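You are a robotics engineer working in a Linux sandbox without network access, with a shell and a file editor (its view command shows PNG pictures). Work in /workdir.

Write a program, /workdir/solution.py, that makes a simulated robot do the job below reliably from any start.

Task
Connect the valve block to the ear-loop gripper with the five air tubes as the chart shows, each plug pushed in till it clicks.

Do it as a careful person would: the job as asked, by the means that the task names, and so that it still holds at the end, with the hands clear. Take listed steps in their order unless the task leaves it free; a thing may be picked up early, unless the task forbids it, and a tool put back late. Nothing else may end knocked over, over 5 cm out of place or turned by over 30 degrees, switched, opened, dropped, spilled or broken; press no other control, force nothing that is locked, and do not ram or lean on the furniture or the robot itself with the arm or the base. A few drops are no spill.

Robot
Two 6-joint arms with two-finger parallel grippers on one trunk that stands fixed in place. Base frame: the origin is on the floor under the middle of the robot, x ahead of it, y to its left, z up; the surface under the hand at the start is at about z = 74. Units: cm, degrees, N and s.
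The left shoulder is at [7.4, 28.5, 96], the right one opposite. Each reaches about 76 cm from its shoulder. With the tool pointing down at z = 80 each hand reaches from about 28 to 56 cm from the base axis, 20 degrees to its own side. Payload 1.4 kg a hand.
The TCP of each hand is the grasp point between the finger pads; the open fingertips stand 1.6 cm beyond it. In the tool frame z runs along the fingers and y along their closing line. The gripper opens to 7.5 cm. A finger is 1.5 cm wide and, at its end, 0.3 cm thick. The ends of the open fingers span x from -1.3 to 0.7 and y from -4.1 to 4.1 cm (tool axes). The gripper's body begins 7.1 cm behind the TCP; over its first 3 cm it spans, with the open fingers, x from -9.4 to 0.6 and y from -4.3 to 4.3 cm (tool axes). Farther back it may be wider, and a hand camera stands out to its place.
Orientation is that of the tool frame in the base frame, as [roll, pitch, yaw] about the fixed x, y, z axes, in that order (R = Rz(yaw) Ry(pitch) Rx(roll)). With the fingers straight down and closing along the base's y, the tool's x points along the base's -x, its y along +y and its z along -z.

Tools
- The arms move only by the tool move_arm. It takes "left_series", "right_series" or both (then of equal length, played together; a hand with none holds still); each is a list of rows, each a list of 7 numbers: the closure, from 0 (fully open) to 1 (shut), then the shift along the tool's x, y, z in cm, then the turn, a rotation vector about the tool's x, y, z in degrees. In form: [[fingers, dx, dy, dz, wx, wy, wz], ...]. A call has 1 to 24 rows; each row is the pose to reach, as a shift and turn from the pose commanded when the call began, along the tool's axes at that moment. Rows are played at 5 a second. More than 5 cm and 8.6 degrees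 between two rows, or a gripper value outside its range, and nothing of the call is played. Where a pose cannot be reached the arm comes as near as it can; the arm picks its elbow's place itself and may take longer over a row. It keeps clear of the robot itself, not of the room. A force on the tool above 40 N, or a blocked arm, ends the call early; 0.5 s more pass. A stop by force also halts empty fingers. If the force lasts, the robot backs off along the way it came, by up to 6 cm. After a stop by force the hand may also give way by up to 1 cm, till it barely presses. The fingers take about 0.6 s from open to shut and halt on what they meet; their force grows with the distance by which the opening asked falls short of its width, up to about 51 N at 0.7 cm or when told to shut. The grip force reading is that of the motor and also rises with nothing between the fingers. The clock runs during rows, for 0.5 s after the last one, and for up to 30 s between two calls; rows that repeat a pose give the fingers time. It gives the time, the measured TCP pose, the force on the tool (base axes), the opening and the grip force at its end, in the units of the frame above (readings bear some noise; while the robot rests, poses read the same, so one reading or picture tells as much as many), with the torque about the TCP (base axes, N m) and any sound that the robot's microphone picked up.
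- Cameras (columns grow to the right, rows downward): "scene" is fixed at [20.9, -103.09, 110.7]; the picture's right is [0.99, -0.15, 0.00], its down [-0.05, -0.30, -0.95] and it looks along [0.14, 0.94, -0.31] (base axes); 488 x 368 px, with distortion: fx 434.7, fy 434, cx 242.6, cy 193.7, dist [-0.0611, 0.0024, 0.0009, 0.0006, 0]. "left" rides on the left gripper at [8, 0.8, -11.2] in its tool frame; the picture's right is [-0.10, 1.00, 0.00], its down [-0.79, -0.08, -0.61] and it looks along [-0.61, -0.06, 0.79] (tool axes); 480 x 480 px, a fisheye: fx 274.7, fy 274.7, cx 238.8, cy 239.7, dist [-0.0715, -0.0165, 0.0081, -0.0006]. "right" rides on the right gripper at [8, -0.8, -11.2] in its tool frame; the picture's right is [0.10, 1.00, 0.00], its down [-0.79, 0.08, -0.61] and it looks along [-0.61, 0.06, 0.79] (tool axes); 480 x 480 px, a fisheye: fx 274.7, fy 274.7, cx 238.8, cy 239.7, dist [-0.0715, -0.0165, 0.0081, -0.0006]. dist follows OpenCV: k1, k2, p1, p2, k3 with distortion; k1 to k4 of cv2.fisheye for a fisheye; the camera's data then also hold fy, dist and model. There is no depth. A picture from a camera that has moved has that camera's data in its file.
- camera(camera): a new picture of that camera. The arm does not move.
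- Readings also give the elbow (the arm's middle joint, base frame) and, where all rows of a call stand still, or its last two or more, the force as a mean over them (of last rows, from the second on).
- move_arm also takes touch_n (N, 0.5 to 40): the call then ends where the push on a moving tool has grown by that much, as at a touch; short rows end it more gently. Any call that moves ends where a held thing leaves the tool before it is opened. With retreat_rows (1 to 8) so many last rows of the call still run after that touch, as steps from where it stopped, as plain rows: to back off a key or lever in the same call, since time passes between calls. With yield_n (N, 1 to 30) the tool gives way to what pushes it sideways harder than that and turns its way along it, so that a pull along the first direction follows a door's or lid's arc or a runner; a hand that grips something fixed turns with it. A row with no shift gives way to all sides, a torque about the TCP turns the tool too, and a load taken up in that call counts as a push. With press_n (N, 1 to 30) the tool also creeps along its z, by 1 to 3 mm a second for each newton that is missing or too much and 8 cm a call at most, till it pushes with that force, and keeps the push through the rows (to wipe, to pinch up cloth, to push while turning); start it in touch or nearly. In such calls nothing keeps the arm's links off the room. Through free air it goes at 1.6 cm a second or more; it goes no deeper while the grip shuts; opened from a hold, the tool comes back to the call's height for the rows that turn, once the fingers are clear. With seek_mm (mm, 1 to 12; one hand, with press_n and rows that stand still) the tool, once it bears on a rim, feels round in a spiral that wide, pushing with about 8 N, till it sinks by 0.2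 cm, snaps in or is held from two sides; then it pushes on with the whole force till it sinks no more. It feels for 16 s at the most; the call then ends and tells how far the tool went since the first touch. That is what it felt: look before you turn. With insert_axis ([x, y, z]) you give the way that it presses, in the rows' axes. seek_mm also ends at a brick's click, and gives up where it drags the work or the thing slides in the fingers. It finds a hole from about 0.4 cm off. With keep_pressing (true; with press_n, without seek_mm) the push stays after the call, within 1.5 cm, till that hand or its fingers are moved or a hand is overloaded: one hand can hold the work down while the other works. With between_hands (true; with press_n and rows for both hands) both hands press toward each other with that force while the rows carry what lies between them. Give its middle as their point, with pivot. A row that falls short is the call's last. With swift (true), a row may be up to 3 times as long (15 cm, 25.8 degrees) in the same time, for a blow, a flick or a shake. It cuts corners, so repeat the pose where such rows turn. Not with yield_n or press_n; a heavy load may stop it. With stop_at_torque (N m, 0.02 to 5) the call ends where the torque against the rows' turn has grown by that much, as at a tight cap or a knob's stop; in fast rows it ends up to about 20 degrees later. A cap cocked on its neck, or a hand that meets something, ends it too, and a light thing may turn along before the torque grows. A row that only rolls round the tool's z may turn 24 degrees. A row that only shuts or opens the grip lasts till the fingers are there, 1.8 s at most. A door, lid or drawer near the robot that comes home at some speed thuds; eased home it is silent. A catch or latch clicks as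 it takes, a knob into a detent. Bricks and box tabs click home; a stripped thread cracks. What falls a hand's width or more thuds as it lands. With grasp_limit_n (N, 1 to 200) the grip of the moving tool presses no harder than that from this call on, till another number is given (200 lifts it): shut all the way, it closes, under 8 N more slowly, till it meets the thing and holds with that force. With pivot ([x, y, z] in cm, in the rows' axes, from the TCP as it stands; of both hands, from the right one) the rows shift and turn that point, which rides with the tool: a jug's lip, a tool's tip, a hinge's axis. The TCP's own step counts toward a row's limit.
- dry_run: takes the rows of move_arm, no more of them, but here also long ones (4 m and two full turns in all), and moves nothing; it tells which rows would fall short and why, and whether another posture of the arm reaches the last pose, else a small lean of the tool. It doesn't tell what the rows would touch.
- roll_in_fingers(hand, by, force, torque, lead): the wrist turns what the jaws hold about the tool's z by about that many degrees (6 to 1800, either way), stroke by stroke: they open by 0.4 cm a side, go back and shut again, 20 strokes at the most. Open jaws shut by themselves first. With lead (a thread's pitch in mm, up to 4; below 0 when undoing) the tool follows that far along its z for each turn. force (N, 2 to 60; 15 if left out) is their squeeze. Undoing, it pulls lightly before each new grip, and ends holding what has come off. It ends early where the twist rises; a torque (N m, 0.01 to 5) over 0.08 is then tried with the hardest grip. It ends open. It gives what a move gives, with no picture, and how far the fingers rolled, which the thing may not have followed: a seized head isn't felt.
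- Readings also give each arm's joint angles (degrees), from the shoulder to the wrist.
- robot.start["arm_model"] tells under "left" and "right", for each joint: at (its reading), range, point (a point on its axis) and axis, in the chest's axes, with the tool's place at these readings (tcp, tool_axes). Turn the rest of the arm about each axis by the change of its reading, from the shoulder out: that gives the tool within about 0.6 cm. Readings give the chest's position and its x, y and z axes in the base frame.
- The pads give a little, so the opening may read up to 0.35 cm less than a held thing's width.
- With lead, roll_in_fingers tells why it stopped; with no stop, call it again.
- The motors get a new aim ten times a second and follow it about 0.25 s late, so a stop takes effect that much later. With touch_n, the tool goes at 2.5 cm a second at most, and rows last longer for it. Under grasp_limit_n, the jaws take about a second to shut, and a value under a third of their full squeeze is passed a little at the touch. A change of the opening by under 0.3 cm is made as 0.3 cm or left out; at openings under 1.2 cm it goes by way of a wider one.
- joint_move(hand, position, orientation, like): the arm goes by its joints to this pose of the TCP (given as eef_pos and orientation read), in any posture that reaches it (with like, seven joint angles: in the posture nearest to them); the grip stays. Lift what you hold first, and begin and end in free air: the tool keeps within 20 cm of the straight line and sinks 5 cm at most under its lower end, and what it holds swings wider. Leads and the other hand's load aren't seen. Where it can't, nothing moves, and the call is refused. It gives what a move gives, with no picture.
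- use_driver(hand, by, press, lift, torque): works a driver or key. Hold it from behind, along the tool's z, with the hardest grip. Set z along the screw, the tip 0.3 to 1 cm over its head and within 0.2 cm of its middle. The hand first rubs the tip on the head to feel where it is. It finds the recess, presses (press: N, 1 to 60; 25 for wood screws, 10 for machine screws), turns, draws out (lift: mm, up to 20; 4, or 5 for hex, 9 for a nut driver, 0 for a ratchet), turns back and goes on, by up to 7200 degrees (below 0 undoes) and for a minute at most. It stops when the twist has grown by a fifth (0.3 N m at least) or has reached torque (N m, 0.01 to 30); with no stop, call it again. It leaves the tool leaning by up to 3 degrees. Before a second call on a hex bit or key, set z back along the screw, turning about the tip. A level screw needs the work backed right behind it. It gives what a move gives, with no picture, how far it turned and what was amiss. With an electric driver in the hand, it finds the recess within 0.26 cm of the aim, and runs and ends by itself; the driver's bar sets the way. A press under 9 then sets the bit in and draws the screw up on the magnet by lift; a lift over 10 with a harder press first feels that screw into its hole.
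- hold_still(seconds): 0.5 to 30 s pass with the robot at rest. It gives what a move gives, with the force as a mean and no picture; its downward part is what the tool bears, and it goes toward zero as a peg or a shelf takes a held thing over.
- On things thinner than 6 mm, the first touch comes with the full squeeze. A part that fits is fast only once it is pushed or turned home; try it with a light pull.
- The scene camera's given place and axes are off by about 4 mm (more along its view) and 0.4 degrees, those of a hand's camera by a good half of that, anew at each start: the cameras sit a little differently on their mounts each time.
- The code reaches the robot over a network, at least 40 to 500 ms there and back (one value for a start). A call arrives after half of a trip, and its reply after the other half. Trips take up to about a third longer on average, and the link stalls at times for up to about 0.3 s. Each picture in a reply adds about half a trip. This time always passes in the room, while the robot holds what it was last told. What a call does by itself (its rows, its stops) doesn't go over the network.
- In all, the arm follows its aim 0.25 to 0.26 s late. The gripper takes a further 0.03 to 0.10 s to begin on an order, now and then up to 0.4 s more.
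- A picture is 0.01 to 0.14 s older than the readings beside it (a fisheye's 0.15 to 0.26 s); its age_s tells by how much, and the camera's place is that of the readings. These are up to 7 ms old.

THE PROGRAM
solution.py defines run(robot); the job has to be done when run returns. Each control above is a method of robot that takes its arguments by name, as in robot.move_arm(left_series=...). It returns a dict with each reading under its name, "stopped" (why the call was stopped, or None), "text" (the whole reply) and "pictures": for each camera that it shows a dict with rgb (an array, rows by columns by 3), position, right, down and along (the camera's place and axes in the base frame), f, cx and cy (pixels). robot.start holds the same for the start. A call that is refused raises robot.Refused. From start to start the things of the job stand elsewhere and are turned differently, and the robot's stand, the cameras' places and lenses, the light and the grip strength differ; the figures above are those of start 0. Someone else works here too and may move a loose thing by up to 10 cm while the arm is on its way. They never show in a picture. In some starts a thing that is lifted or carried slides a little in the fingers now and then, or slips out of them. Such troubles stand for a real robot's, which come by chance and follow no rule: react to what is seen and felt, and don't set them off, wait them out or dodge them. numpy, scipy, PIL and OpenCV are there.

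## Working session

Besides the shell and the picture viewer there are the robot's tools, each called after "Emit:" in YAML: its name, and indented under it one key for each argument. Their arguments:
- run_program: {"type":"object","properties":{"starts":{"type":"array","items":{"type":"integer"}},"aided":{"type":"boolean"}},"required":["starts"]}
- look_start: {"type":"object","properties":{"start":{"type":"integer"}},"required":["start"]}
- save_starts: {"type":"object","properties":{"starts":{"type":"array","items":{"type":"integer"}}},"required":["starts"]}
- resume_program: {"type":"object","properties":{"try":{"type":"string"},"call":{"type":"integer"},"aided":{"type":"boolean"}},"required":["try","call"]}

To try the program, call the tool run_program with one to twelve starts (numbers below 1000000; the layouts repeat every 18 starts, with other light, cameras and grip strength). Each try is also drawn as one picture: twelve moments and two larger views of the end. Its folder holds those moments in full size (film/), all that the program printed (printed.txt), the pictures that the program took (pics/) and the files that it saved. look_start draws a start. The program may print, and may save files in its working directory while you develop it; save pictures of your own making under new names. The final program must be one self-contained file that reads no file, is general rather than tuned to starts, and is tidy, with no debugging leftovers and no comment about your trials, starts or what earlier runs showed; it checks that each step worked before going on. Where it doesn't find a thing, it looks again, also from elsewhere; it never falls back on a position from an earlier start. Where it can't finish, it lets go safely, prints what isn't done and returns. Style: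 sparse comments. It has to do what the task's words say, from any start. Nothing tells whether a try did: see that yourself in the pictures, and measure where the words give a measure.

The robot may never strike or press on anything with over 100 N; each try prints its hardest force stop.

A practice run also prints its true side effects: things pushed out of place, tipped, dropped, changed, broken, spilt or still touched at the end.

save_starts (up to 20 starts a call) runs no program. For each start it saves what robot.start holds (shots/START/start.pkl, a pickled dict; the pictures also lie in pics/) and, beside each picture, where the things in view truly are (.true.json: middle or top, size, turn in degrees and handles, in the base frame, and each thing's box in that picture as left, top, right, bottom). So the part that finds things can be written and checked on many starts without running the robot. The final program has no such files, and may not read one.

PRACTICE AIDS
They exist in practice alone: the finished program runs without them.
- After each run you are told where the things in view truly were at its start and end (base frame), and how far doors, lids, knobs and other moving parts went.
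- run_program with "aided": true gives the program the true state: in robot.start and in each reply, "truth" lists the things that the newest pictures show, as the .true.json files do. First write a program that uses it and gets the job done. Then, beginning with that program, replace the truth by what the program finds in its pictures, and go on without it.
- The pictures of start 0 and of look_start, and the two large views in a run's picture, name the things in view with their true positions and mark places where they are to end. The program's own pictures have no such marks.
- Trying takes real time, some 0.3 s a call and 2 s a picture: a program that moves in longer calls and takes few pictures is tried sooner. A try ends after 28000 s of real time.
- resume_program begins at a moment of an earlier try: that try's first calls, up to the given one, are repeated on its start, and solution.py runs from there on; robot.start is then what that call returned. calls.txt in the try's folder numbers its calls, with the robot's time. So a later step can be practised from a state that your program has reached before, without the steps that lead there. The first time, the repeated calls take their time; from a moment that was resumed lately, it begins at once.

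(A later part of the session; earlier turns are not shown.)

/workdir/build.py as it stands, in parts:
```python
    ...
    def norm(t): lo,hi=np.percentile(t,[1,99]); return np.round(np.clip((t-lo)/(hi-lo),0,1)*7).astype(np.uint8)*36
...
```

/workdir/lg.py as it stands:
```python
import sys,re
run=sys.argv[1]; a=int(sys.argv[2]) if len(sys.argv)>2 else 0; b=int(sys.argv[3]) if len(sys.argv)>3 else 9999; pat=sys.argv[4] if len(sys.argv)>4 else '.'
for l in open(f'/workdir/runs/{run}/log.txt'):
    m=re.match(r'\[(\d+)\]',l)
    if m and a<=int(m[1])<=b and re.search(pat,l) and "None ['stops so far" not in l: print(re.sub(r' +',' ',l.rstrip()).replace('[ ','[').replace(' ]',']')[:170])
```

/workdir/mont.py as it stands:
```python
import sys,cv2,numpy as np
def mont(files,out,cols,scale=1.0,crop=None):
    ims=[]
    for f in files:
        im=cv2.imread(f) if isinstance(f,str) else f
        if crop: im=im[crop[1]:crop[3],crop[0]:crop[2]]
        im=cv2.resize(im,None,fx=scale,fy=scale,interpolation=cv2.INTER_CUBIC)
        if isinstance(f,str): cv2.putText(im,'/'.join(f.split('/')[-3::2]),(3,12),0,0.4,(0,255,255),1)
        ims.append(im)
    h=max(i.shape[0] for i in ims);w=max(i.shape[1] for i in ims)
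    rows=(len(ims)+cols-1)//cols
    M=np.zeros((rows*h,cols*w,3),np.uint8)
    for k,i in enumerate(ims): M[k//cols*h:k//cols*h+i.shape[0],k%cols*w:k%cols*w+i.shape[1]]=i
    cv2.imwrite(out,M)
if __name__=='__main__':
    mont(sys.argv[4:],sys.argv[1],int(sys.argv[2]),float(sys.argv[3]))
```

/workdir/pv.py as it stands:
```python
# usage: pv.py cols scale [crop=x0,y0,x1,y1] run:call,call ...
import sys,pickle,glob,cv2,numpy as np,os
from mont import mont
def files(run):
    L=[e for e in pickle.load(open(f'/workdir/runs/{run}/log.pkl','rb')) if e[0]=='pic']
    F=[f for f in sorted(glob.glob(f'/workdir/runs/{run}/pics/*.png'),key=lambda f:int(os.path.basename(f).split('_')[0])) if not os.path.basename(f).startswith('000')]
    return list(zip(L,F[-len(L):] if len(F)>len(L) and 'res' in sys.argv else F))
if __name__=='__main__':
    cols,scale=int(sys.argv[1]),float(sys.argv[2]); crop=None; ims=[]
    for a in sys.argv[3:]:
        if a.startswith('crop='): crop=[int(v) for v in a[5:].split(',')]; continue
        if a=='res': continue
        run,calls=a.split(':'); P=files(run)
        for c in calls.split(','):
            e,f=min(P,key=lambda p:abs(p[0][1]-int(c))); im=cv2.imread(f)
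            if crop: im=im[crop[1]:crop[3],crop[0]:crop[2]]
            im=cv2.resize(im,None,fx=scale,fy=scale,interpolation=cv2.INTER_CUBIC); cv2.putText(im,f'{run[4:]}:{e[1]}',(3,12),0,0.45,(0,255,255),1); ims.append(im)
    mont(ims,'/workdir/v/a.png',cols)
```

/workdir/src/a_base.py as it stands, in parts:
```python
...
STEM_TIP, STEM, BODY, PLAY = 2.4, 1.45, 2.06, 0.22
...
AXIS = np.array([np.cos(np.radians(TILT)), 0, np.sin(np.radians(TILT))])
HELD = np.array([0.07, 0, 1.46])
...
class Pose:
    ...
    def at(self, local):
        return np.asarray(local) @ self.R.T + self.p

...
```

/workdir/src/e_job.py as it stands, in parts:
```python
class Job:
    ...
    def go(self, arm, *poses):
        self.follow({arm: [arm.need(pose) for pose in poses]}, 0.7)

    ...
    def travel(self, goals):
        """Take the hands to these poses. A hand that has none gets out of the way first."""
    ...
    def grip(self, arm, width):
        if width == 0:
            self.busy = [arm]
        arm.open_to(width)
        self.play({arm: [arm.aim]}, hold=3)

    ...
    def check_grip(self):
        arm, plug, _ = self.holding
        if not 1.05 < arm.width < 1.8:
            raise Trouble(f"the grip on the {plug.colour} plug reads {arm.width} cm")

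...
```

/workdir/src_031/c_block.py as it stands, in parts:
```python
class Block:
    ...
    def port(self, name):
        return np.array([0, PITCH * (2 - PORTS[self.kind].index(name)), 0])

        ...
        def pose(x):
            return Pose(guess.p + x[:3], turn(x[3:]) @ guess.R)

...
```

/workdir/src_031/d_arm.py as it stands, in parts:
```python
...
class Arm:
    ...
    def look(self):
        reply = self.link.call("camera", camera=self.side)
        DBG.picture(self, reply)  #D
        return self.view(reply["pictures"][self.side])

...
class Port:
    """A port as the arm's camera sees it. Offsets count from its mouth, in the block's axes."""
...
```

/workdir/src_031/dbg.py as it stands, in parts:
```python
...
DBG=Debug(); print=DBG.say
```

Emit:
resume_program:
  try: "029_start203"
  call: 418
  aided: true

```text
start 203: the program ran to its end; ended at 843 s after 306 calls; force stops 0; side effects: none; picture: runs/032_start203/film.png
truly, at the start (base frame, cm): blue air tube middle [30.0, 7.5, 74.3]; blue plug middle [32.6, 36.2, 74.7], turned -5.0 degrees; blue plug middle [27.4, -21.2, 74.7], turned -5.0 degrees; red air tube middle [36.7, -6.9, 74.3]; red plug middle [37.0, 21.9, 74.7], turned -1.0 degrees; red plug middle [36.4, -35.7, 74.7], turned -1.0 degrees; yellow air tube middle [25.5, -7.1, 74.3]; yellow plug middle [25.4, 21.6, 74.7], turned 0.0 degrees; yellow plug middle [25.6, -36.0, 74.7], turned 0.0 degrees; green air tube middle [43.1, -3.1, 74.3]; green plug middle [45.6, 25.6, 74.7], turned -4.0 degrees; green plug middle [40.8, -31.6, 74.7], turned 1.0 degrees; black air tube middle [42.4, 4.1, 74.4]; black plug middle [41.8, 32.9, 74.7], turned 0.0 degrees; black plug middle [43.3, -24.5, 74.7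], turned 9.0 degrees
truly, at the end (base frame, cm): blue air tube middle [47.4, 2.4, 80.4]; blue plug middle [49.5, 18.9, 78.7], turned 30.0 degrees; blue plug middle [49.5, -12.3, 78.7], turned 153.0 degrees; red air tube middle [44.8, 2.5, 79.1]; red plug middle [49.5, 14.7, 78.7], turned 31.0 degrees; red plug middle [49.5, -8.1, 78.7], turned 157.0 degrees; yellow air tube middle [48.1, -5.7, 81.2]; yellow plug middle [49.5, 10.5, 78.7], turned 30.0 degrees; yellow plug middle [49.5, -20.7, 78.8], turned -178.0 degrees; green air tube middle [48.9, -6.5, 81.2]; green plug middle [49.5, 6.3, 78.7], turned 30.0 degrees; green plug middle [52.6, -18.7, 77.3], turned -94.0 degrees; black air tube middle [48.5, -8.3, 80.5]; black plug middle [49.5, 2.1, 78.7], turned 29.0 degrees; black plug middle [49.5, -16.5, 78.7], turned -119.0 degrees
[29] Trying again: no hand gets at the green plug for the gripper block
[58] Trying again: no hand gets at the green plug for the gripper block
[87] Trying again: no hand gets at the green plug for the gripper block
[116] Trying again: no hand gets at the green plug for the gripper block
[155] Trying again: no hand gets at the green plug for the gripper block
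[184] Trying again: no hand gets at the green plug for the gripper block
[213] Trying again: no hand gets at the green plug for the gripper block
[245] Trying again: no hand gets at the green plug for the gripper block
[274] Trying again: no hand gets at the green plug for the gripper block
[303] Trying again: no hand gets at the green plug for the gripper block
[306] SUM seated 9 t=842.4 real=573
```

```bash
cd /workdir; python3 lg.py 032_start203 0 160 '==|on block|take down|glide|width|lay|miss|!!' | cut -c1-170 | head -40; python3 pv.py 4 0.8 res 032_start203:18,20,22,26
```

```text
[7] miss right [0.44 -0.66 0.27] [0.69 -1.24 2.47 -1.62 -0.57 0.54]
[15] == green right at None None t=586.8 real=277
[17] miss right [-0.18 0.71 0.61] [-0.32 0.89 0.87 -2.14 0.39 -0.11]
[22] on block right 0.513114 [49. -14.37 78.24] true [52.6, -18.7, 77.3] -94.0 31
[29] on block left 0.43192273 [50.65 6.3 78.06] true [49.5, 6.3, 78.7] 30.0 0
[44] == green right at None None t=611.9 real=306
[51] on block right 0.53778815 [50.12 -15.54 78.04] true [52.6, -18.7, 77.3] -94.0 31
[58] on block left 0.4168685 [50.29 6.3 78.32] true [49.5, 6.3, 78.7] 30.0 0
[73] == green right at None None t=636.7 real=336
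[80] on block right 0.5222499 [48.12 -13.71 77.93] true [52.6, -18.7, 77.3] -94.0 31
[87] on block left 0.42326063 [49.97 6.32 78.44] true [49.5, 6.3, 78.7] 30.0 0
[102] == green right at None None t=662.1 real=365
[109] on block right 0.5449934 [48.16 -13.73 78.] true [52.6, -18.7, 77.3] -94.0 31
[116] on block left 0.4169678 [50.34 6.26 78.29] true [49.5, 6.3, 78.7] 30.0 0
[141] == green right at None None t=697.4 real=406
[148] on block right 0.54051363 [49.27 -14.76 78.] true [52.6, -18.7, 77.3] -94.0 31
[155] on block left 0.429568 [50.36 6.28 78.24] true [49.5, 6.3, 78.7] 30.0 0
```

View /workdir/v/a.png

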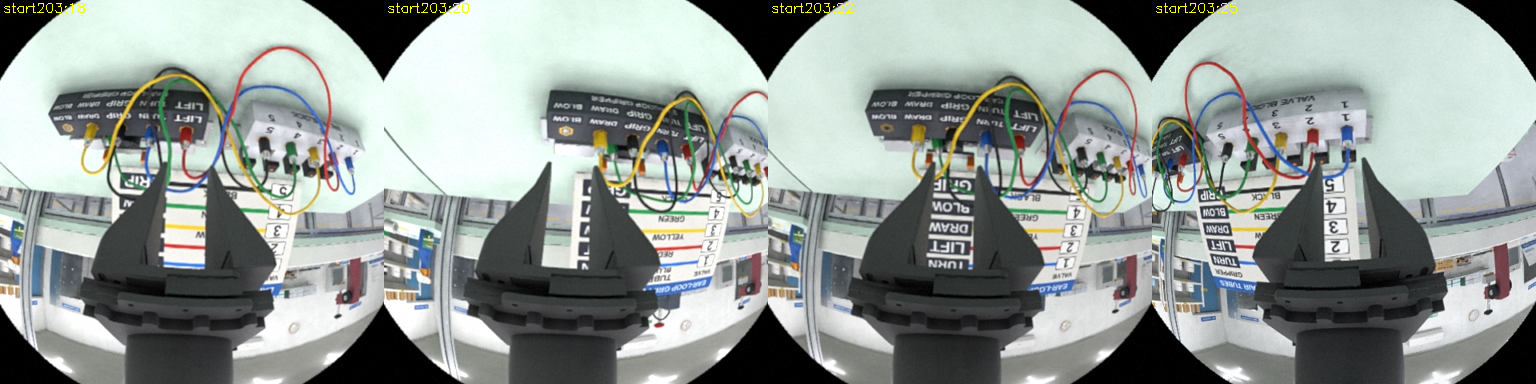

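```bash
cd /workdir; cat > x_drop.py <<'E'
_insert=Job.insert; _dropped=set(); _rng=np.random.default_rng()
def insert(self,arm,colour,expected):
    if (colour,arm.side) in (("green","left"),("red","left"),("blue","right"),("yellow","right"),("black","right")) and (colour,arm.side) not in _dropped:
        _dropped.add((colour,arm.side)); port=Port(arm,colour); stem=HELD+AXIS*STEM_TIP
        self.travel({arm:port.pose(stem,[-1,0,5])})
        off=[_rng.uniform(-1,0),0,_rng.uniform(0.8,5)]
        self.go(arm,port.pose(stem,off)); self.grip(arm,2.4); self.grip(arm,0); arm.look()
        self.go(arm,port.pose(stem,[-6,0,9])); arm.look()
        p=arm.block.pose.at(port.place)
        builtins.print("DROP",colour,arm.side,np.round(off,1),[(np.round(np.array(t['centre'])-p,1).tolist(),t['tilt']) for t in DBG.things if t['name']==colour+' plug' and np.linalg.norm(np.array(t['centre'])-p)<18])
        self.check_grip()
    return _insert(self,arm,colour,expected)
Job.insert=insert
DBG.rounds=45
E
python3 build.py x_drop.py
```

```text
96253 6434
```

Emit:
run_program:
  starts: [2,3,9,10]
  aided: true

```text
start 2: the program ran to its end; ended at 1755 s after 1347 calls; force stops 0; side effects: none; picture: runs/033_start2/film.png
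truly, at the start (base frame, cm): blue air tube middle [34.8, -15.1, 74.3]; blue plug middle [33.5, 13.7, 74.7], turned 3.0 degrees; blue plug middle [36.1, -43.9, 74.7], turned 3.0 degrees; red air tube middle [42.9, 1.6, 74.3]; red plug middle [43.4, 30.4, 74.7], turned -2.0 degrees; red plug middle [42.1, -27.1, 74.7], turned -8.0 degrees; yellow air tube middle [31.5, -5.1, 74.3]; yellow plug middle [32.1, 23.7, 74.7], turned -1.0 degrees; yellow plug middle [30.9, -33.9, 74.7], turned -1.0 degrees; green air tube middle [45.8, -7.7, 74.3]; green plug middle [45.9, 21.1, 74.7], turned 0.0 degrees; green plug middle [45.7, -36.5, 74.7], turned 0.0 degrees; black air tube middle [40.3, -11.4, 74.3]; black plug middle [39.9, 17.4, 74.7], turned 1.0 degrees; black plug middle [41.0, -40.2, 74.7], turned 2.0 degrees
truly, at the end (base frame, cm): blue air tube middle [49.2, -4.1, 79.5]; blue plug middle [54.5, 13.9, 78.7], turned 35.0 degrees; red air tube middle [46.6, 3.7, 78.4]; red plug middle [53.7, 22.0, 74.8], turned -85.0 degrees; red plug middle [54.5, -13.1, 78.7], turned 150.0 degrees; yellow air tube middle [43.2, -12.9, 77.7]; yellow plug middle [54.5, 5.5, 78.7], turned 29.0 degrees; yellow plug middle [29.2, -36.6, 74.8], turned 166.0 degrees; green air tube middle [48.8, -12.0, 78.9]; green plug middle [54.5, 1.3, 78.7], turned -41.0 degrees; green plug middle [40.4, -30.5, 74.8], turned 15.0 degrees; black air tube middle [51.1, -12.6, 78.0]; black plug middle [54.5, -2.9, 78.7], turned 27.0 degrees; black plug middle [60.7, -33.0, 77.8], turned 154.0 degrees
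DROP green left [-0.1  0.   3. ] [([2.9, 5.8, 0.3], 89)]
[61] Trying again: the grip on the green plug reads 0.0 cm
[239] Trying again: the right hand fell short by 3.2 cm
DROP red left [-0.4  0.   4.4] [([4.9, 3.5, 0.6], 58)]
[379] Trying again: the grip on the red plug reads 0.0 cm
[511] Trying again: the red tube is taut
[555] Trying again: the left hand fell short by 3.7 cm
[756] Trying again: the red plug does not stay put
[777] Trying again: the red plug does not stay put
[854] Trying again: the fingers do not get round the blue plug
DROP blue right [-0.7  0.   4. ] [([3.4, -7.3, -1.8], 45)]
[991] Trying again: the grip on the blue plug reads 0.0 cm
[1020] Trying again: the fingers do not get round the blue plug
[1046] Trying again: the fingers do not get round the blue plug
[1072] Trying again: the fingers do not get round the blue plug
[1100] Trying again: the fingers do not get round the blue plug
[1126] Trying again: the fingers do not get round the blue plug
[1152] Trying again: the fingers do not get round the blue plug
[1180] Trying again: the fingers do not get round the blue plug
[1208] Trying again: the fingers do not get round the blue plug
[1234] Trying again: the fingers do not get round the blue plug
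[1260] Trying again: the fingers do not get round the blue plug
[1286] Trying again: the fingers do not get round the blue plug
[1299] Trying again: the grip on the black plug reads 0.0 cm
DROP black right [-0.8  0.   1.4] [([5.8, -11.6, -0.2], 78)]
[1341] Trying again: the grip on the black plug reads 0.0 cm
[1347] SUM seated 5 t=1753.8 real=2462

start 3: the program ran to its end; ended at 1850 s after 1385 calls; force stops 0; side effects: none; picture: runs/033_start3/film.png
truly, at the start (base frame, cm): blue air tube middle [34.3, -1.8, 74.3]; blue plug middle [34.1, 27.0, 74.7], turned 0.0 degrees; blue plug middle [34.6, -30.6, 74.7], turned 0.0 degrees; red air tube middle [41.8, -9.9, 74.3]; red plug middle [41.1, 18.9, 74.7], turned 4.0 degrees; red plug middle [41.5, -38.7, 74.7], turned -1.0 degrees; yellow air tube middle [29.3, -0.7, 74.3]; yellow plug middle [29.3, 28.1, 74.7], turned 0.0 degrees; yellow plug middle [29.2, -29.5, 74.7], turned 0.0 degrees; green air tube middle [43.5, -2.6, 74.3]; green plug middle [42.2, 26.2, 74.7], turned -2.0 degrees; green plug middle [44.4, -31.4, 74.7], turned 0.0 degrees; black air tube middle [41.0, 3.8, 74.3]; black plug middle [43.4, 32.5, 74.7], turned -3.0 degrees; black plug middle [38.6, -24.9, 74.7], turned -5.0 degrees
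truly, at the end (base frame, cm): blue air tube middle [51.1, -3.0, 78.3]; blue plug middle [54.5, 13.9, 78.7], turned 27.0 degrees; red air tube middle [51.5, 2.8, 79.5]; red plug middle [46.1, 24.5, 74.9], turned -108.0 degrees; red plug middle [54.5, -13.1, 78.7], turned -88.0 degrees; yellow air tube middle [35.7, -5.1, 75.5]; yellow plug middle [54.5, 5.5, 78.7], turned 27.0 degrees; yellow plug middle [21.7, -9.4, 57.8], turned -179.0 degrees; green air tube middle [54.2, -10.0, 74.7]; green plug middle [44.6, -29.5, 74.8], turned 1.0 degrees; black air tube middle [53.2, -14.3, 78.6]; black plug middle [54.5, -2.9, 78.7], turned 23.0 degrees; black plug middle [57.3, -31.6, 75.7], turned -1.0 degrees
DROP green left [-0.3  0.   1.4] [([1.6, 5.5, 0.8], 90)]
[58] Trying again: the grip on the green plug reads 0.0 cm
[143] Trying again: the fingers missed the green tube
[173] Trying again: the green tube is taut
[350] Trying again: the green tube is taut
[440] Trying again: the left hand fell short by 3.6 cm
[484] Trying again: the left hand fell short by 4.1 cm
[517] Trying again: no hand gets at the green plug for the valve block
DROP red left [-0.4  0.   2.7] [([1.8, 4.8, 1.0], 67)]
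[562] Trying again: the grip on the red plug reads 0.0 cm
[608] Trying again: the fingers missed the red tube
[727] Trying again: the fingers missed the red tube
[768] Trying again: the fingers missed the red tube
DROP blue right [-1.   0.   1.7] [([2.6, -7.0, -2.4], 65)]
[1115] Trying again: the grip on the blue plug reads 0.0 cm
[1144] Trying again: the fingers do not get round the blue plug
[1170] Trying again: the fingers do not get round the blue plug
[1196] Trying again: the fingers do not get round the blue plug
[1225] Trying again: no hand gets at the blue plug for the gripper block
[1251] Trying again: the fingers do not get round the blue plug
[1277] Trying again: the fingers do not get round the blue plug
[1303] Trying again: the fingers do not get round the blue plug
[1329] Trying again: the fingers do not get round the blue plug
DROP black right [-1.   0.   3.3] [([2.4, -10.1, -2.3], 63)]
[1349] Trying again: the grip on the black plug reads 0.0 cm
[1378] Trying again: the fingers missed the black tube
[1385] SUM seated 4 t=1849.5 real=2757

start 9: the program ran to its end; ended at 2106 s after 1571 calls; force stops 0; side effects: none; picture: runs/033_start9/film.png
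truly, at the start (base frame, cm): blue air tube middle [25.6, -4.1, 74.3]; blue plug middle [28.5, 24.6, 74.7], turned -6.0 degrees; blue plug middle [22.7, -32.7, 74.7], turned -6.0 degrees; red air tube middle [32.4, -10.0, 74.3]; red plug middle [32.8, 18.8, 74.7], turned -1.0 degrees; red plug middle [32.1, -38.7, 74.7], turned -1.0 degrees; yellow air tube middle [19.3, -12.5, 74.3]; yellow plug middle [18.1, 16.3, 74.7], turned 2.0 degrees; yellow plug middle [20.4, -41.3, 74.7], turned 2.0 degrees; green air tube middle [37.6, -8.7, 74.3]; green plug middle [39.1, 20.0, 74.7], turned -3.0 degrees; green plug middle [36.1, -37.5, 74.7], turned -3.0 degrees; black air tube middle [33.6, -22.0, 74.3]; black plug middle [33.9, 6.8, 74.7], turned 0.0 degrees; black plug middle [33.4, -50.8, 74.7], turned 0.0 degrees; tube chart middle [65.5, -11.6, 87.3], turned -92.0 degrees
truly, at the end (base frame, cm): blue air tube middle [41.5, -9.0, 79.1]; blue plug middle [44.5, 8.9, 78.7], turned 26.0 degrees; blue plug middle [44.5, -22.3, 78.7], turned 1.0 degrees; red air tube middle [41.0, -1.5, 77.2]; red plug middle [44.5, -18.1, 78.7], turned -179.0 degrees; yellow air tube middle [38.4, -9.2, 78.0]; yellow plug middle [44.5, 0.5, 78.7], turned 31.0 degrees; yellow plug middle [16.3, -3.7, 74.8], turned -122.0 degrees; green air tube middle [47.5, -2.7, 79.2]; green plug middle [44.5, -3.7, 78.7], turned -2.0 degrees; black air tube middle [37.4, -11.3, 77.0]; black plug middle [44.5, -7.9, 78.7], turned 27.0 degrees; black plug middle [45.5, -24.8, 78.7], turned -1.0 degrees; tube chart middle [65.6, -11.6, 87.3], turned -92.0 degrees
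[27] Trying again: the fingers missed the red tube
DROP green left [-0.9  0.   3.7] [([3.2, 3.4, -0.3], 113)]
[92] Trying again: the grip on the green plug reads 0.0 cm
DROP red left [-0.2  0.   3.4] [([8.5, 10.4, -3.1], 81)]
[473] Trying again: the grip on the red plug reads 0.0 cm
[956] Trying again: the fingers do not get round the yellow plug
[971] Trying again: the fingers do not get round the yellow plug
DROP blue right [-0.4  0.   1.7] [([-6.5, -0.3, 11.0], 5)]
[1091] Trying again: the blue plug does not find its port
[1145] Trying again: the blue plug jams in its port
DROP black right [-0.3  0.   2.3] [([-0.4, 0.6, 0.8], 72)]
[1284] Trying again: the grip on the black plug reads 0.0 cm
[1571] SUM seated 6 t=2104.9 real=4086

start 10: the program ran to its end; ended at 1388 s after 1153 calls; force stops 1, the hardest at 40 N; side effects: none; picture: runs/033_start10/film.png
truly, at the start (base frame, cm): blue air tube middle [29.5, -15.0, 74.3]; blue plug middle [29.0, 13.8, 74.7], turned 2.0 degrees; blue plug middle [28.8, -43.7, 74.7], turned 0.0 degrees; red air tube middle [39.6, -1.5, 74.3]; red plug middle [42.5, 27.1, 74.7], turned -6.0 degrees; red plug middle [36.7, -30.1, 74.7], turned -2.0 degrees; yellow air tube middle [27.6, -16.8, 74.5]; yellow plug middle [25.3, 11.9, 74.7], turned 0.0 degrees; yellow plug middle [31.7, -45.3, 74.7], turned -172.0 degrees; green air tube middle [34.9, 4.3, 74.3]; green plug middle [28.8, 32.3, 74.7], turned 11.0 degrees; green plug middle [39.9, -23.8, 74.7], turned 9.0 degrees; black air tube middle [36.3, -4.4, 74.4]; black plug middle [38.3, 23.4, 74.7], turned 16.0 degrees; black plug middle [33.4, -32.6, 74.7], turned 7.0 degrees
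truly, at the end (base frame, cm): blue air tube middle [43.8, -1.5, 82.0]; blue plug middle [49.5, 13.9, 78.7], turned 28.0 degrees; blue plug middle [49.5, -17.3, 78.7], turned 61.0 degrees; red air tube middle [42.9, 0.3, 80.3]; red plug middle [49.5, 9.7, 78.7], turned -61.0 degrees; red plug middle [49.5, -13.1, 78.7], turned 177.0 degrees; yellow air tube middle [44.6, -11.2, 79.4]; yellow plug middle [49.5, 5.5, 78.7], turned 90.0 degrees; yellow plug middle [49.5, -25.7, 78.7], turned 0.0 degrees; green air tube middle [47.5, -10.4, 80.2]; green plug middle [49.5, 1.3, 78.7], turned 1.0 degrees; green plug middle [49.5, -29.9, 78.7], turned -60.0 degrees; black air tube middle [43.6, -16.3, 77.7]; black plug middle [49.5, -2.9, 78.7], turned 29.0 degrees; black plug middle [58.0, -27.0, 76.3], turned 174.0 degrees
DROP green left [-0.4  0.   2.6] [([1.5, 14.3, 0.8], 91)]
[58] Trying again: the grip on the green plug reads 0.0 cm
[201] Trying again: the fingers do not get round the green tube
DROP red left [-0.5  0.   2.8] [([0.6, 5.9, 0.9], 78)]
[340] Trying again: the grip on the red plug reads 0.0 cm
DROP blue right [-0.6  0.   1.3] [([1.9, -0.8, 0.8], 89)]
[551] Trying again: the grip on the blue plug reads 0.0 cm
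DROP black right [-0.1  0.   4. ] [([3.2, -4.3, 0.6], 48)]
[739] Trying again: the grip on the black plug reads 0.0 cm
[757] Trying again: no hand gets at the black plug for the gripper block
[772] Trying again: no hand gets at the black plug for the gripper block
[787] Trying again: no hand gets at the black plug for the gripper block
[802] Trying again: no hand gets at the black plug for the gripper block
DROP yellow right [-0.1  0.   1.3] [([1.8, -2.9, 0.6], 81)]
[820] Trying again: the grip on the yellow plug reads 0.0 cm
[841] Trying again: the yellow plug is not where it was
[876] Trying again: the fingers do not get round the yellow plug
[1150] Trying again: no hand gets at the black plug for the gripper block
[1153] SUM seated 9 t=1387.8 real=2542
```

```bash
cd /workdir; for s in 2 3 9 10; do echo "--- $s"; python3 lg.py 033_start$s 0 9999 'on block|take down' | awk '{k=$4" "$(NF-4)$(NF-3)$(NF-2); if ($2=="take" || !(k in seen)) print; seen[k]=1}' | cut -c1-120 | head -26; done
```

```text
--- 2
[86] on block left 0.75844806 [58.35 6.43 78.43] true [57.8, 7.1, 78.3] -132.0 89
[93] on block right 0.5271025 [50.28 -19.25 77.09] true [45.8, -38.9, 74.8] 7.0 90
[131] on block left 0.7989496 [58.47 7.43 78.23] true [58.2, 7.8, 77.9] -142.0 84
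[138] on block right 0.5637807 [49.24 -14.99 77.63] true [43.1, -33.2, 74.8] 29.0 90
[175] on block left 0.782959 [58.78 7.47 78.37] true [58.7, 8.1, 78.1] -173.0 95
[182] on block right 0.31966472 [49.33 -9.22 77.77] true [58.7, 8.1, 78.1] -173.0 95
[220] on block left 0.8146471 [59.2 3.22 78.39] true [59.4, 3.6, 78.0] -114.0 81
[227] on block right 0.14684841 [46.96 -8.06 80.38] true [59.4, 3.6, 78.0] -114.0 81
[404] on block left 0.85810316 [60.22 12.97 78.75] true [59.7, 13.2, 78.6] -70.0 58
[411] on block right 0.6350886 [59.91 -18.49 79.41] true [36.9, -26.8, 74.8] -1.0 93
[448] on block left 0.861478 [59.69 12.29 78.71] true [59.6, 12.7, 78.4] -84.0 67
[455] on block right 0.6423359 [59.95 -18.48 79.4] true [36.4, -23.0, 74.8] 3.0 90
[493] on block left 0.8141625 [59.36 10.74 78.48] true [59.4, 11.1, 78.1] -49.0 46
[500] on block right 0.6343348 [59.9 -18.37 79.43] true [35.6, -19.4, 74.8] 9.0 90
[537] on block left 0.81201375 [59.52 10.98 78.24] true [59.5, 11.3, 77.9] -50.0 43
[544] on block right 0.6459122 [59.93 -18.44 79.39] true [35.4, -18.8, 74.8] 23.0 91
[581] on block left 0.72857714 [59.64 11.6 77.01] true [59.7, 11.9, 76.6] -63.0 21
[626] on block left 0.6998782 [61.19 11.56 77.14] true [61.6, 11.9, 76.2] -86.0 42
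[633] on block right 0.6381452 [59.95 -18.55 79.43] true [35.1, -12.6, 74.8] 169.0 90
[671] on block left 0.39293623 [52.86 13.18 77.92] true [62.0, 11.8, 75.5] -115.0 60
[678] on block right 0.63639104 [59.93 -18.48 79.42] true [34.6, -7.3, 74.8] -172.0 90
[716] on block left 0.76024765 [58.46 14.75 78.26] true [58.5, 15.1, 78.1] -125.0 90
[723] on block right 0.6391393 [59.92 -18.47 79.42] true [34.7, -4.9, 74.8] 1.0 90
[1016] on block right 0.651525 [49.64 -15.98 77.35] true [58.3, -24.5, 76.2] -143.0 45
[1016] take down 154.0 Grasp(swing=0, tilt=-18, lean=0, opening=np.float64(2.7))
[1042] take down 156.0 Grasp(swing=0, tilt=-18, lean=0, opening=np.float64(2.7))
--- 3
[83] on block left 0.7692348 [56.63 5.42 79.02] true [56.2, 6.3, 78.8] 67.0 90
[90] on block right 0.48610163 [49.56 -18.2 77.52] true [44.2, -37.8, 74.8] 7.0 90
[128] on block left 0.77839595 [58.99 5.56 78.26] true [58.8, 6.6, 78.1] 20.0 84
[135] on block right 0.4265797 [49.97 -12.15 77.9] true [58.8, 6.6, 78.1] 20.0 84
[199] on block left 0.7650001 [59.46 3.27 78.43] true [59.4, 4.4, 78.2] 23.0 84
[206] on block right 0.2417906 [46.91 -11.12 75.69] true [59.4, 4.4, 78.2] 23.0 84
[243] on block left 0.7535299 [59.61 3.05 78.48] true [59.4, 4.1, 78.1] 51.0 85
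[250] on block right 0.21248266 [49.11 -9.2 75.72] true [59.4, 4.1, 78.1] 51.0 85
[287] on block left 0.4059922 [60.09 2.99 76.51] true [60.3, 3.6, 75.4] 81.0 90
[294] on block right 0.21243182 [49.6 -8.79 75.74] true [60.3, 3.6, 75.4] 81.0 90
[332] on block left 0.37060452 [60.04 2.49 76.48] true [60.5, 3.5, 75.4] -179.0 91
[339] on block right 0.19719198 [51.43 -7.92 76.35] true [60.5, 3.5, 75.4] -179.0 91
[384] on block right 0.16502243 [51.61 -8.1 76.91] true [41.8, -18.3, 74.8] 22.0 90
[429] on block right 0.20954286 [47.93 -7.97 77.77] true [41.6, -13.6, 74.8] 8.0 89
[473] on block right 0.21312588 [48.61 -7.91 77.5] true [41.5, -13.2, 74.8] 12.0 90
[517] on block right 0.21700694 [49.28 -7.92 77.53] true [41.5, -13.3, 74.8] 16.0 90
[587] on block left 0.8334792 [56.65 12.98 79.25] true [56.5, 14.0, 79.0] -116.0 67
[594] on block right 0.5903287 [59.94 -18.51 79.32] true [42.7, -33.9, 74.8] -20.0 90
[666] on block left 0.5388851 [57.73 17.69 76.19] true [58.5, 18.7, 75.3] -23.0 57
[673] on block right 0.5991389 [59.93 -20.48 79.32] true [42.3, -34.2, 74.8] -17.0 90
[711] on block left 0.39540702 [56.08 8.41 78.05] true [57.8, 17.4, 75.7] -18.0 49
[718] on block right 0.6011125 [59.88 -20.89 79.29] true [42.4, -29.5, 74.8] -171.0 90
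[753] on block left 0.41058087 [57.29 9.53 77.87] true [58.0, 17.5, 75.7] -21.0 50
[760] on block right 0.5901097 [59.91 -20.92 79.29] true [42.5, -29.9, 74.8] -167.0 90
[1140] on block right 0.614238 [49.92 -13.5 77.7] true [57.5, -24.3, 75.6] -118.0 65
[1140] take down 152.0 Grasp(swing=0, tilt=-18, lean=0, opening=np.float64(2.7))
--- 9
[117] on block left 0.49786854 [48.79 -2.47 77.76] true [47.9, -1.2, 77.7] -141.0 113
[124] on block right 0.6414884 [36.14 -40.31 75.58] true [35.5, -41.3, 74.8] -7.0 90
[124] take down 48.0 Grasp(swing=15, tilt=-18, lean=0, opening=np.float64(2.8473720558371176))
[172] on block right 0.3035172 [36.97 -19.84 76.51] true [34.9, -41.2, 74.8] -8.0 90
[210] on block left 0.45307744 [49.68 -2.91 76.5] true [49.8, -1.5, 75.3] -95.0 85
[217] on block right 0.8482306 [36.06 -32.53 75.63] true [36.0, -32.8, 74.8] 27.0 90
[217] take down 300.0 Grasp(swing=180, tilt=-18, lean=0, opening=np.float64(2.7))
[580] on block left 0.4709068 [38.53 1.85 77.58] true [51.5, 6.9, 75.8] -82.0 60
[587] on block right 0.6705344 [50.12 -24.83 79.32] true [30.3, -30.1, 74.8] 8.0 90
[625] on block left 0.50007534 [48.16 3.13 79.42] true [54.8, 8.1, 75.4] -88.0 52
[632] on block right 0.6214293 [49.99 -23.47 79.25] true [29.0, -25.5, 74.8] -175.0 90
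[672] on block left 0.42729634 [44.12 5.87 78.28] true [53.0, 7.2, 75.6] -95.0 53
[679] on block right 0.67550176 [50.03 -23.45 79.36] true [27.7, -21.7, 74.8] -171.0 90
[717] on block left 0.43798262 [49.61 6.05 78.95] true [55.3, 8.4, 75.3] -114.0 55
[724] on block right 0.63351 [50.09 -24.78 79.31] true [27.1, -17.2, 74.8] 176.0 90
[762] on block left 0.36719403 [49.15 7.03 78.38] true [52.2, 6.9, 75.6] -121.0 51
[769] on block right 0.65422404 [50.05 -23.42 79.36] true [26.9, -13.1, 74.8] -175.0 90
[809] on block left 0.37071776 [50.4 7.08 77.31] true [52.5, 6.7, 75.6] -145.0 56
[816] on block right 0.6730164 [50.06 -23.38 79.3] true [26.8, -7.2, 74.8] -9.0 90
[854] on block left 0.33105707 [49.27 6.64 77.65] true [52.6, 6.7, 75.6] -141.0 58
[861] on block right 0.66304505 [50. -23.45 79.35] true [52.6, 6.7, 75.6] -141.0 58
--- 10
[83] on block left 0.7692836 [52.26 14.83 78.81] true [51.4, 15.4, 78.8] -122.0 91
[90] on block right 0.78406316 [40.94 -27.05 75.58] true [40.8, -27.7, 74.8] 22.0 90
[90] take down 298.0 Grasp(swing=-15, tilt=-18, lean=0, opening=np.float64(2.8473720558371176))
[127] on block left 0.762935 [52.33 14.94 78.78] true [51.5, 15.5, 78.8] -121.0 92
[134] on block right 0.6252228 [40.76 -28.18 75.45] true [40.5, -28.9, 74.8] 11.0 90
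[134] take down 294.0 Grasp(swing=-15, tilt=-18, lean=0, opening=np.float64(2.8473720558371176))
[184] on block right 0.29822955 [42.48 -8.81 76.41] true [39.8, -30.2, 74.8] 8.0 90
[225] on block left 0.7679494 [52.28 15.15 78.77] true [51.7, 15.7, 78.7] -133.0 93
[232] on block right 0.03236411 [49.3 -21.17 79.14] true [39.0, -25.9, 74.8] 12.0 90
[365] on block left 0.8480046 [51.03 14.78 79.02] true [50.5, 15.4, 78.9] -137.0 78
[365] take down 142.0 Grasp(swing=15, tilt=-18, lean=0, opening=np.float64(2.8473720558371176))
[576] on block right 0.8214222 [51.94 -17.35 78.83] true [51.8, -17.7, 78.8] -115.0 89
[583] on block left 0.7199601 [51.84 14.09 77.35] true [49.5, 13.9, 78.7] 29.0 0
[621] on block right 0.80716217 [53.38 -20.45 78.75] true [52.9, -20.9, 78.8] -84.0 94
[666] on block right 0.90018487 [48.92 -22.28 78.87] true [48.4, -22.7, 78.9] -97.0 94
[666] take down 344.0 Grasp(swing=180, tilt=-18, lean=0, opening=np.float64(2.7))
[865] on block right 0.82399225 [52.56 -28.19 78.41] true [52.5, -28.8, 78.3] 30.0 82
[872] on block left 0.61292666 [45.75 -0.06 80.2] true [49.5, 5.5, 78.7] 90.0 0
[872] take down 354.0 Grasp(swing=180, tilt=-18, lean=0, opening=np.float64(2.7))
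```

```bash
cd /workdir && ls && diff -r src src_031 | head -150 && wc -l src/*.py
```

```text
__pycache__
_res.py
arm.py
blk0.pkl
blk0.py
blk1.pkl
blk1.py
blk2.pkl
blk2.py
build.py
cal1.pkl
cal1.py
cal2.py
cam.py
dev.py
e1.py
e19.py
e2.py
e20.py
e21.py
e22.py
e23.py
e24.py
e25.py
e26.py
e3.py
e4.py
ed.py
exp1.py
final_029.py
geo1.py
geo2.py
kin.py
lg.py
lim.py
mont.py
mv.py
off.py
p1.py
p2.py
p3.py
p4.py
pf.py
pics
ports.pkl
pv.py
res.py
res2.py
runs
seated.pkl
shots
solution.py
src
src_009
src_014
src_015
src_018
src_019
src_022
src_023
src_027
src_028
src_029
src_031
start0
stiff.py
stiff2.py
t1.py
t10.py
t11.py
t12.py
t13.py
t14.py
t15.py
t16.py
t17.py
t2.py
t20.py
t21.py
t22.py
t23.py
t24.py
t25.pkl
t25.py
t26.py
t27.py
t28.py
t29.py
t3.py
t30.py
t31.py
t32.py
t33.py
t34.py
t35.py
t35a.pkl
t35b.pkl
t36.py
t37.py
t38.pkl
t38.py
t39.py
t4.py
t40.py
t41.py
t42.py
t43.py
t4b.py
t5.py
t6.py
t7.py
t8.py
t9.py
v
x1.py
x2.py
x3.py
x_drop.py
x_few.py
x_hook.py
x_rake.py
diff -r src/a_base.py src_031/a_base.py
151,154d150
<     @property
<     def floor(self):
<         return self.p[2] - LYING + TABLE
< 
164,165d159
< 
<     floor = TABLE
diff -r src/b_view.py src_031/b_view.py
90c90
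<             found += [self.fit_plug(colour, grid[labels == k].mean(0), images[index], shown) for k in range(1, count)
---
>             found += [self._fit_plug(colour, grid[labels == k].mean(0), images[index], shown) for k in range(1, count)
163c163
<     def fit_plug(self, colour, centre, tint, shown):
---
>     def _fit_plug(self, colour, centre, tint, shown):
diff -r src/e_job.py src_031/e_job.py
191c191
<             p = p + R[:, 2] * (plug.floor - p[2] - tips[:, 2].min()) / R[2, 2]
---
>             p = p + R[:, 2] * (TABLE - p[2] - tips[:, 2].min()) / R[2, 2]
312,313c312
<                 if plug.floor < TABLE + 0.1:
<                     arm.touch = min(height + 0.15 * (gap > 0.3), -0.3)
---
>                 arm.touch = min(height + 0.15 * (gap > 0.3), -0.3)
457,484d455
<     def find_on_block(self, arm, colour):
<         """A loose plug on or over this arm's block: the place where its colour shows from three sides."""
<         block, index, votes = arm.block, COLOURS.index(colour), 0
<         grid = np.mgrid[-9:8:0.2, -14:14:0.2, -2.4:5:0.2].reshape(3, 85, -1).transpose(1, 2, 0)
<         for aside in (8, -8, 0):
<             self.travel({arm: Pose(block.pose.at([-9, aside, 11]), tool_turn(block.pose.yaw + 180, -30))})
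<             view = arm.look()
<             pose = block.locate(view, block.pose) or block.pose
<             votes += view.sample(cv2.GaussianBlur(view.tints[index], (0, 0), 4), pose.at(grid)) / 3
<         if (colour, arm.side) in self.seated:
<             votes *= np.linalg.norm(grid - block.port_of(colour) - UP, axis=2) > 2.5
<         centre = pose.at(grid[votes > votes.max() - 0.05].mean(0))
<         print("   on block", arm.side, votes.max(), centre, DBG.truth(colour, centre))  #D
<         return view.fit_plug(colour, centre, view.tints[index], view.open_part) if votes.max() > 0.6 else None
< 
<     def take_down(self, colour, arm):
<         """Lay a plug that has landed on a block on the table. A black one does not show there."""
<         for carrier in sorted(self.arms, key=lambda other: other is not arm) if colour != "black" else ():
<             plug = self.find_on_block(carrier, colour)
<             for _, grasp in other_grasps(45, [0], [NARROW]) if plug else ():
<                 if grasp.tilt < 0 and self.feasible(carrier, replace(plug, p=plug.p + 4 * UP), grasp):
<                     print("   take down", plug.heading, grasp)  #D
<                     self.travel({carrier: self.hover(self.grasp_pose(plug, grasp))})
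<                     self.pick(carrier, plug, grasp)
<                     self.lay_down(arm)
<                     return True
<         return False
< 
778c749
<             if not (plug is None and self.take_down(colour, arm) or self.pull_out(colour, arm, plug)):
---
>             if not self.pull_out(colour, arm, plug):
  180 src/a_base.py
  194 src/b_view.py
  112 src/c_block.py
  270 src/d_arm.py
   43 src/dbg.py
  899 src/e_job.py
 1698 total
```

```bash
cd /workdir && rm -rf src_033 && cp -r src src_033 && cp src_031/*.py src/ && python3 build.py final && awk 'length>120' solution.py | wc -l && grep -c DBG solution.py; python3 -c "import solution; print('ok')" && wc -l solution.py && grep -n "open(\|pickle\|truth\|#D" solution.py; cp solution.py final_031.py; diff final_029.py final_031.py
```

```text
87063 6434
0
0
ok
1645 solution.py
321a322,327
>     def holds_another(self):
>         """Whether a second plug is caught farther back between the fingers. It shuts out the light there."""
>         gap = self.sample(self.grey, self.tool.at(plane(HELD - 4.4 * AXIS, AXIS, [0, 1, 0], 2, 0.7, 0.1)))
>         light = np.convolve(np.percentile(gap, 75, axis=1), np.ones(12) / 12, "valid")
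>         return light.min() < 0.2 * np.percentile(self.grey[:180], 60)
> 
937c943
<         """A price for other plugs under the fingers. These push aside what they graze, and stall on the rest."""
---
>         """A price for other plugs under the fingers. These push aside what they graze; the rest they hit or clamp."""
942,943c948,950
<             if overlap > 0 and -3 - max(grasp.tilt, 0) / 10 < s < 1.5 and other is not place:
<                 price += 2 if overlap > 0.75 and s > -4.5 else 0.4
---
>             if overlap > 0 and -3.2 - max(grasp.tilt, 0) / 9 < s < 2.6 and other is not place:
>                 squarely = overlap > 0.75 and s > -4.5 or abs(t) < grasp.opening / 2 + 0.3
>                 price += 2 + 3 * grasp.suits_port if squarely else 0.4 * (s < 1.5)
1017c1024
<         trail, height, lead, touched = arm.trail(way), 1.5, 0, False
---
>         trail, height, lead, touched, stalls = arm.trail(way), 1.5, 0, False, 0
1045a1053,1055
>                 stalls += gap > 1 and max(abs(along), abs(across)) < 0.4
>                 if stalls == 2:
>                     break
1182,1183c1192,1194
<     def exposed(self, colour, arm):
<         """A plug to move before this one is plugged in, and its arm: it might slide off the table or get covered."""
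---
>     def to_move_first(self, colour, arm, target):
>         """A plug that might slide off the table or get covered, or that crowds the target; and the arm it is for."""
>         awkward = target and (self.failures[colour] or (colour, arm) in self.laid)
1191a1203,1205
>                 if awkward and plug.colour != colour and self.crowds(plug, target):
>                     self.failures[colour] = 0
>                     return plug, owner
1193a1208,1212
>     @staticmethod
>     def crowds(plug, target):
>         s, t, _ = (plug.p - target.p) @ turn(UP * target.heading)
>         return -3 < s < 3.5 and abs(t) < 2.8
> 
1220,1221c1239,1244
<         for other in self.loose:
<             cost += 8 * (other is not plug) * np.all(np.abs(grid - other.p) < [4.5, 8, 2], axis=2)
---
>         for other in (other for other in self.loose if other is not plug):
>             cost += 8 * np.all(np.abs(grid - other.p) < [4.5, 8, 2], axis=2)
>             if np.linalg.norm(other.p - plug.p) < 7:
>                 # Away from a neighbour, not across it: their tubes may be twisted together.
>                 aside = level(plug.heading + 90) * np.sign((other.p - plug.p) @ level(plug.heading + 90))
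>                 cost += 8 * ((grid - plug.p) @ aside > -2)
1416,1418c1439,1442
<         port, stem = Port(arm, colour), self.stem_tip(arm, arm.look(), colour)
<         if stem is None:
<             raise Trouble(f"the {colour} plug does not show in the fingers")
---
>         port, view = Port(arm, colour), arm.look()
>         stem = self.stem_tip(arm, view, colour)
>         if stem is None or view.holds_another():
>             raise Trouble(f"the fingers do not hold just the {colour} plug")
1521,1522c1545,1546
<             exposed = self.exposed(colour, arm)
<             if exposed:
---
>             first = self.to_move_first(colour, arm, plug)
>             if first:
1524,1525c1548,1549
<                 colour, arm = exposed[0].colour, exposed[1]
<                 self.stage(*exposed)
---
>                 colour, arm = first[0].colour, first[1]
>                 self.stage(*first)
```

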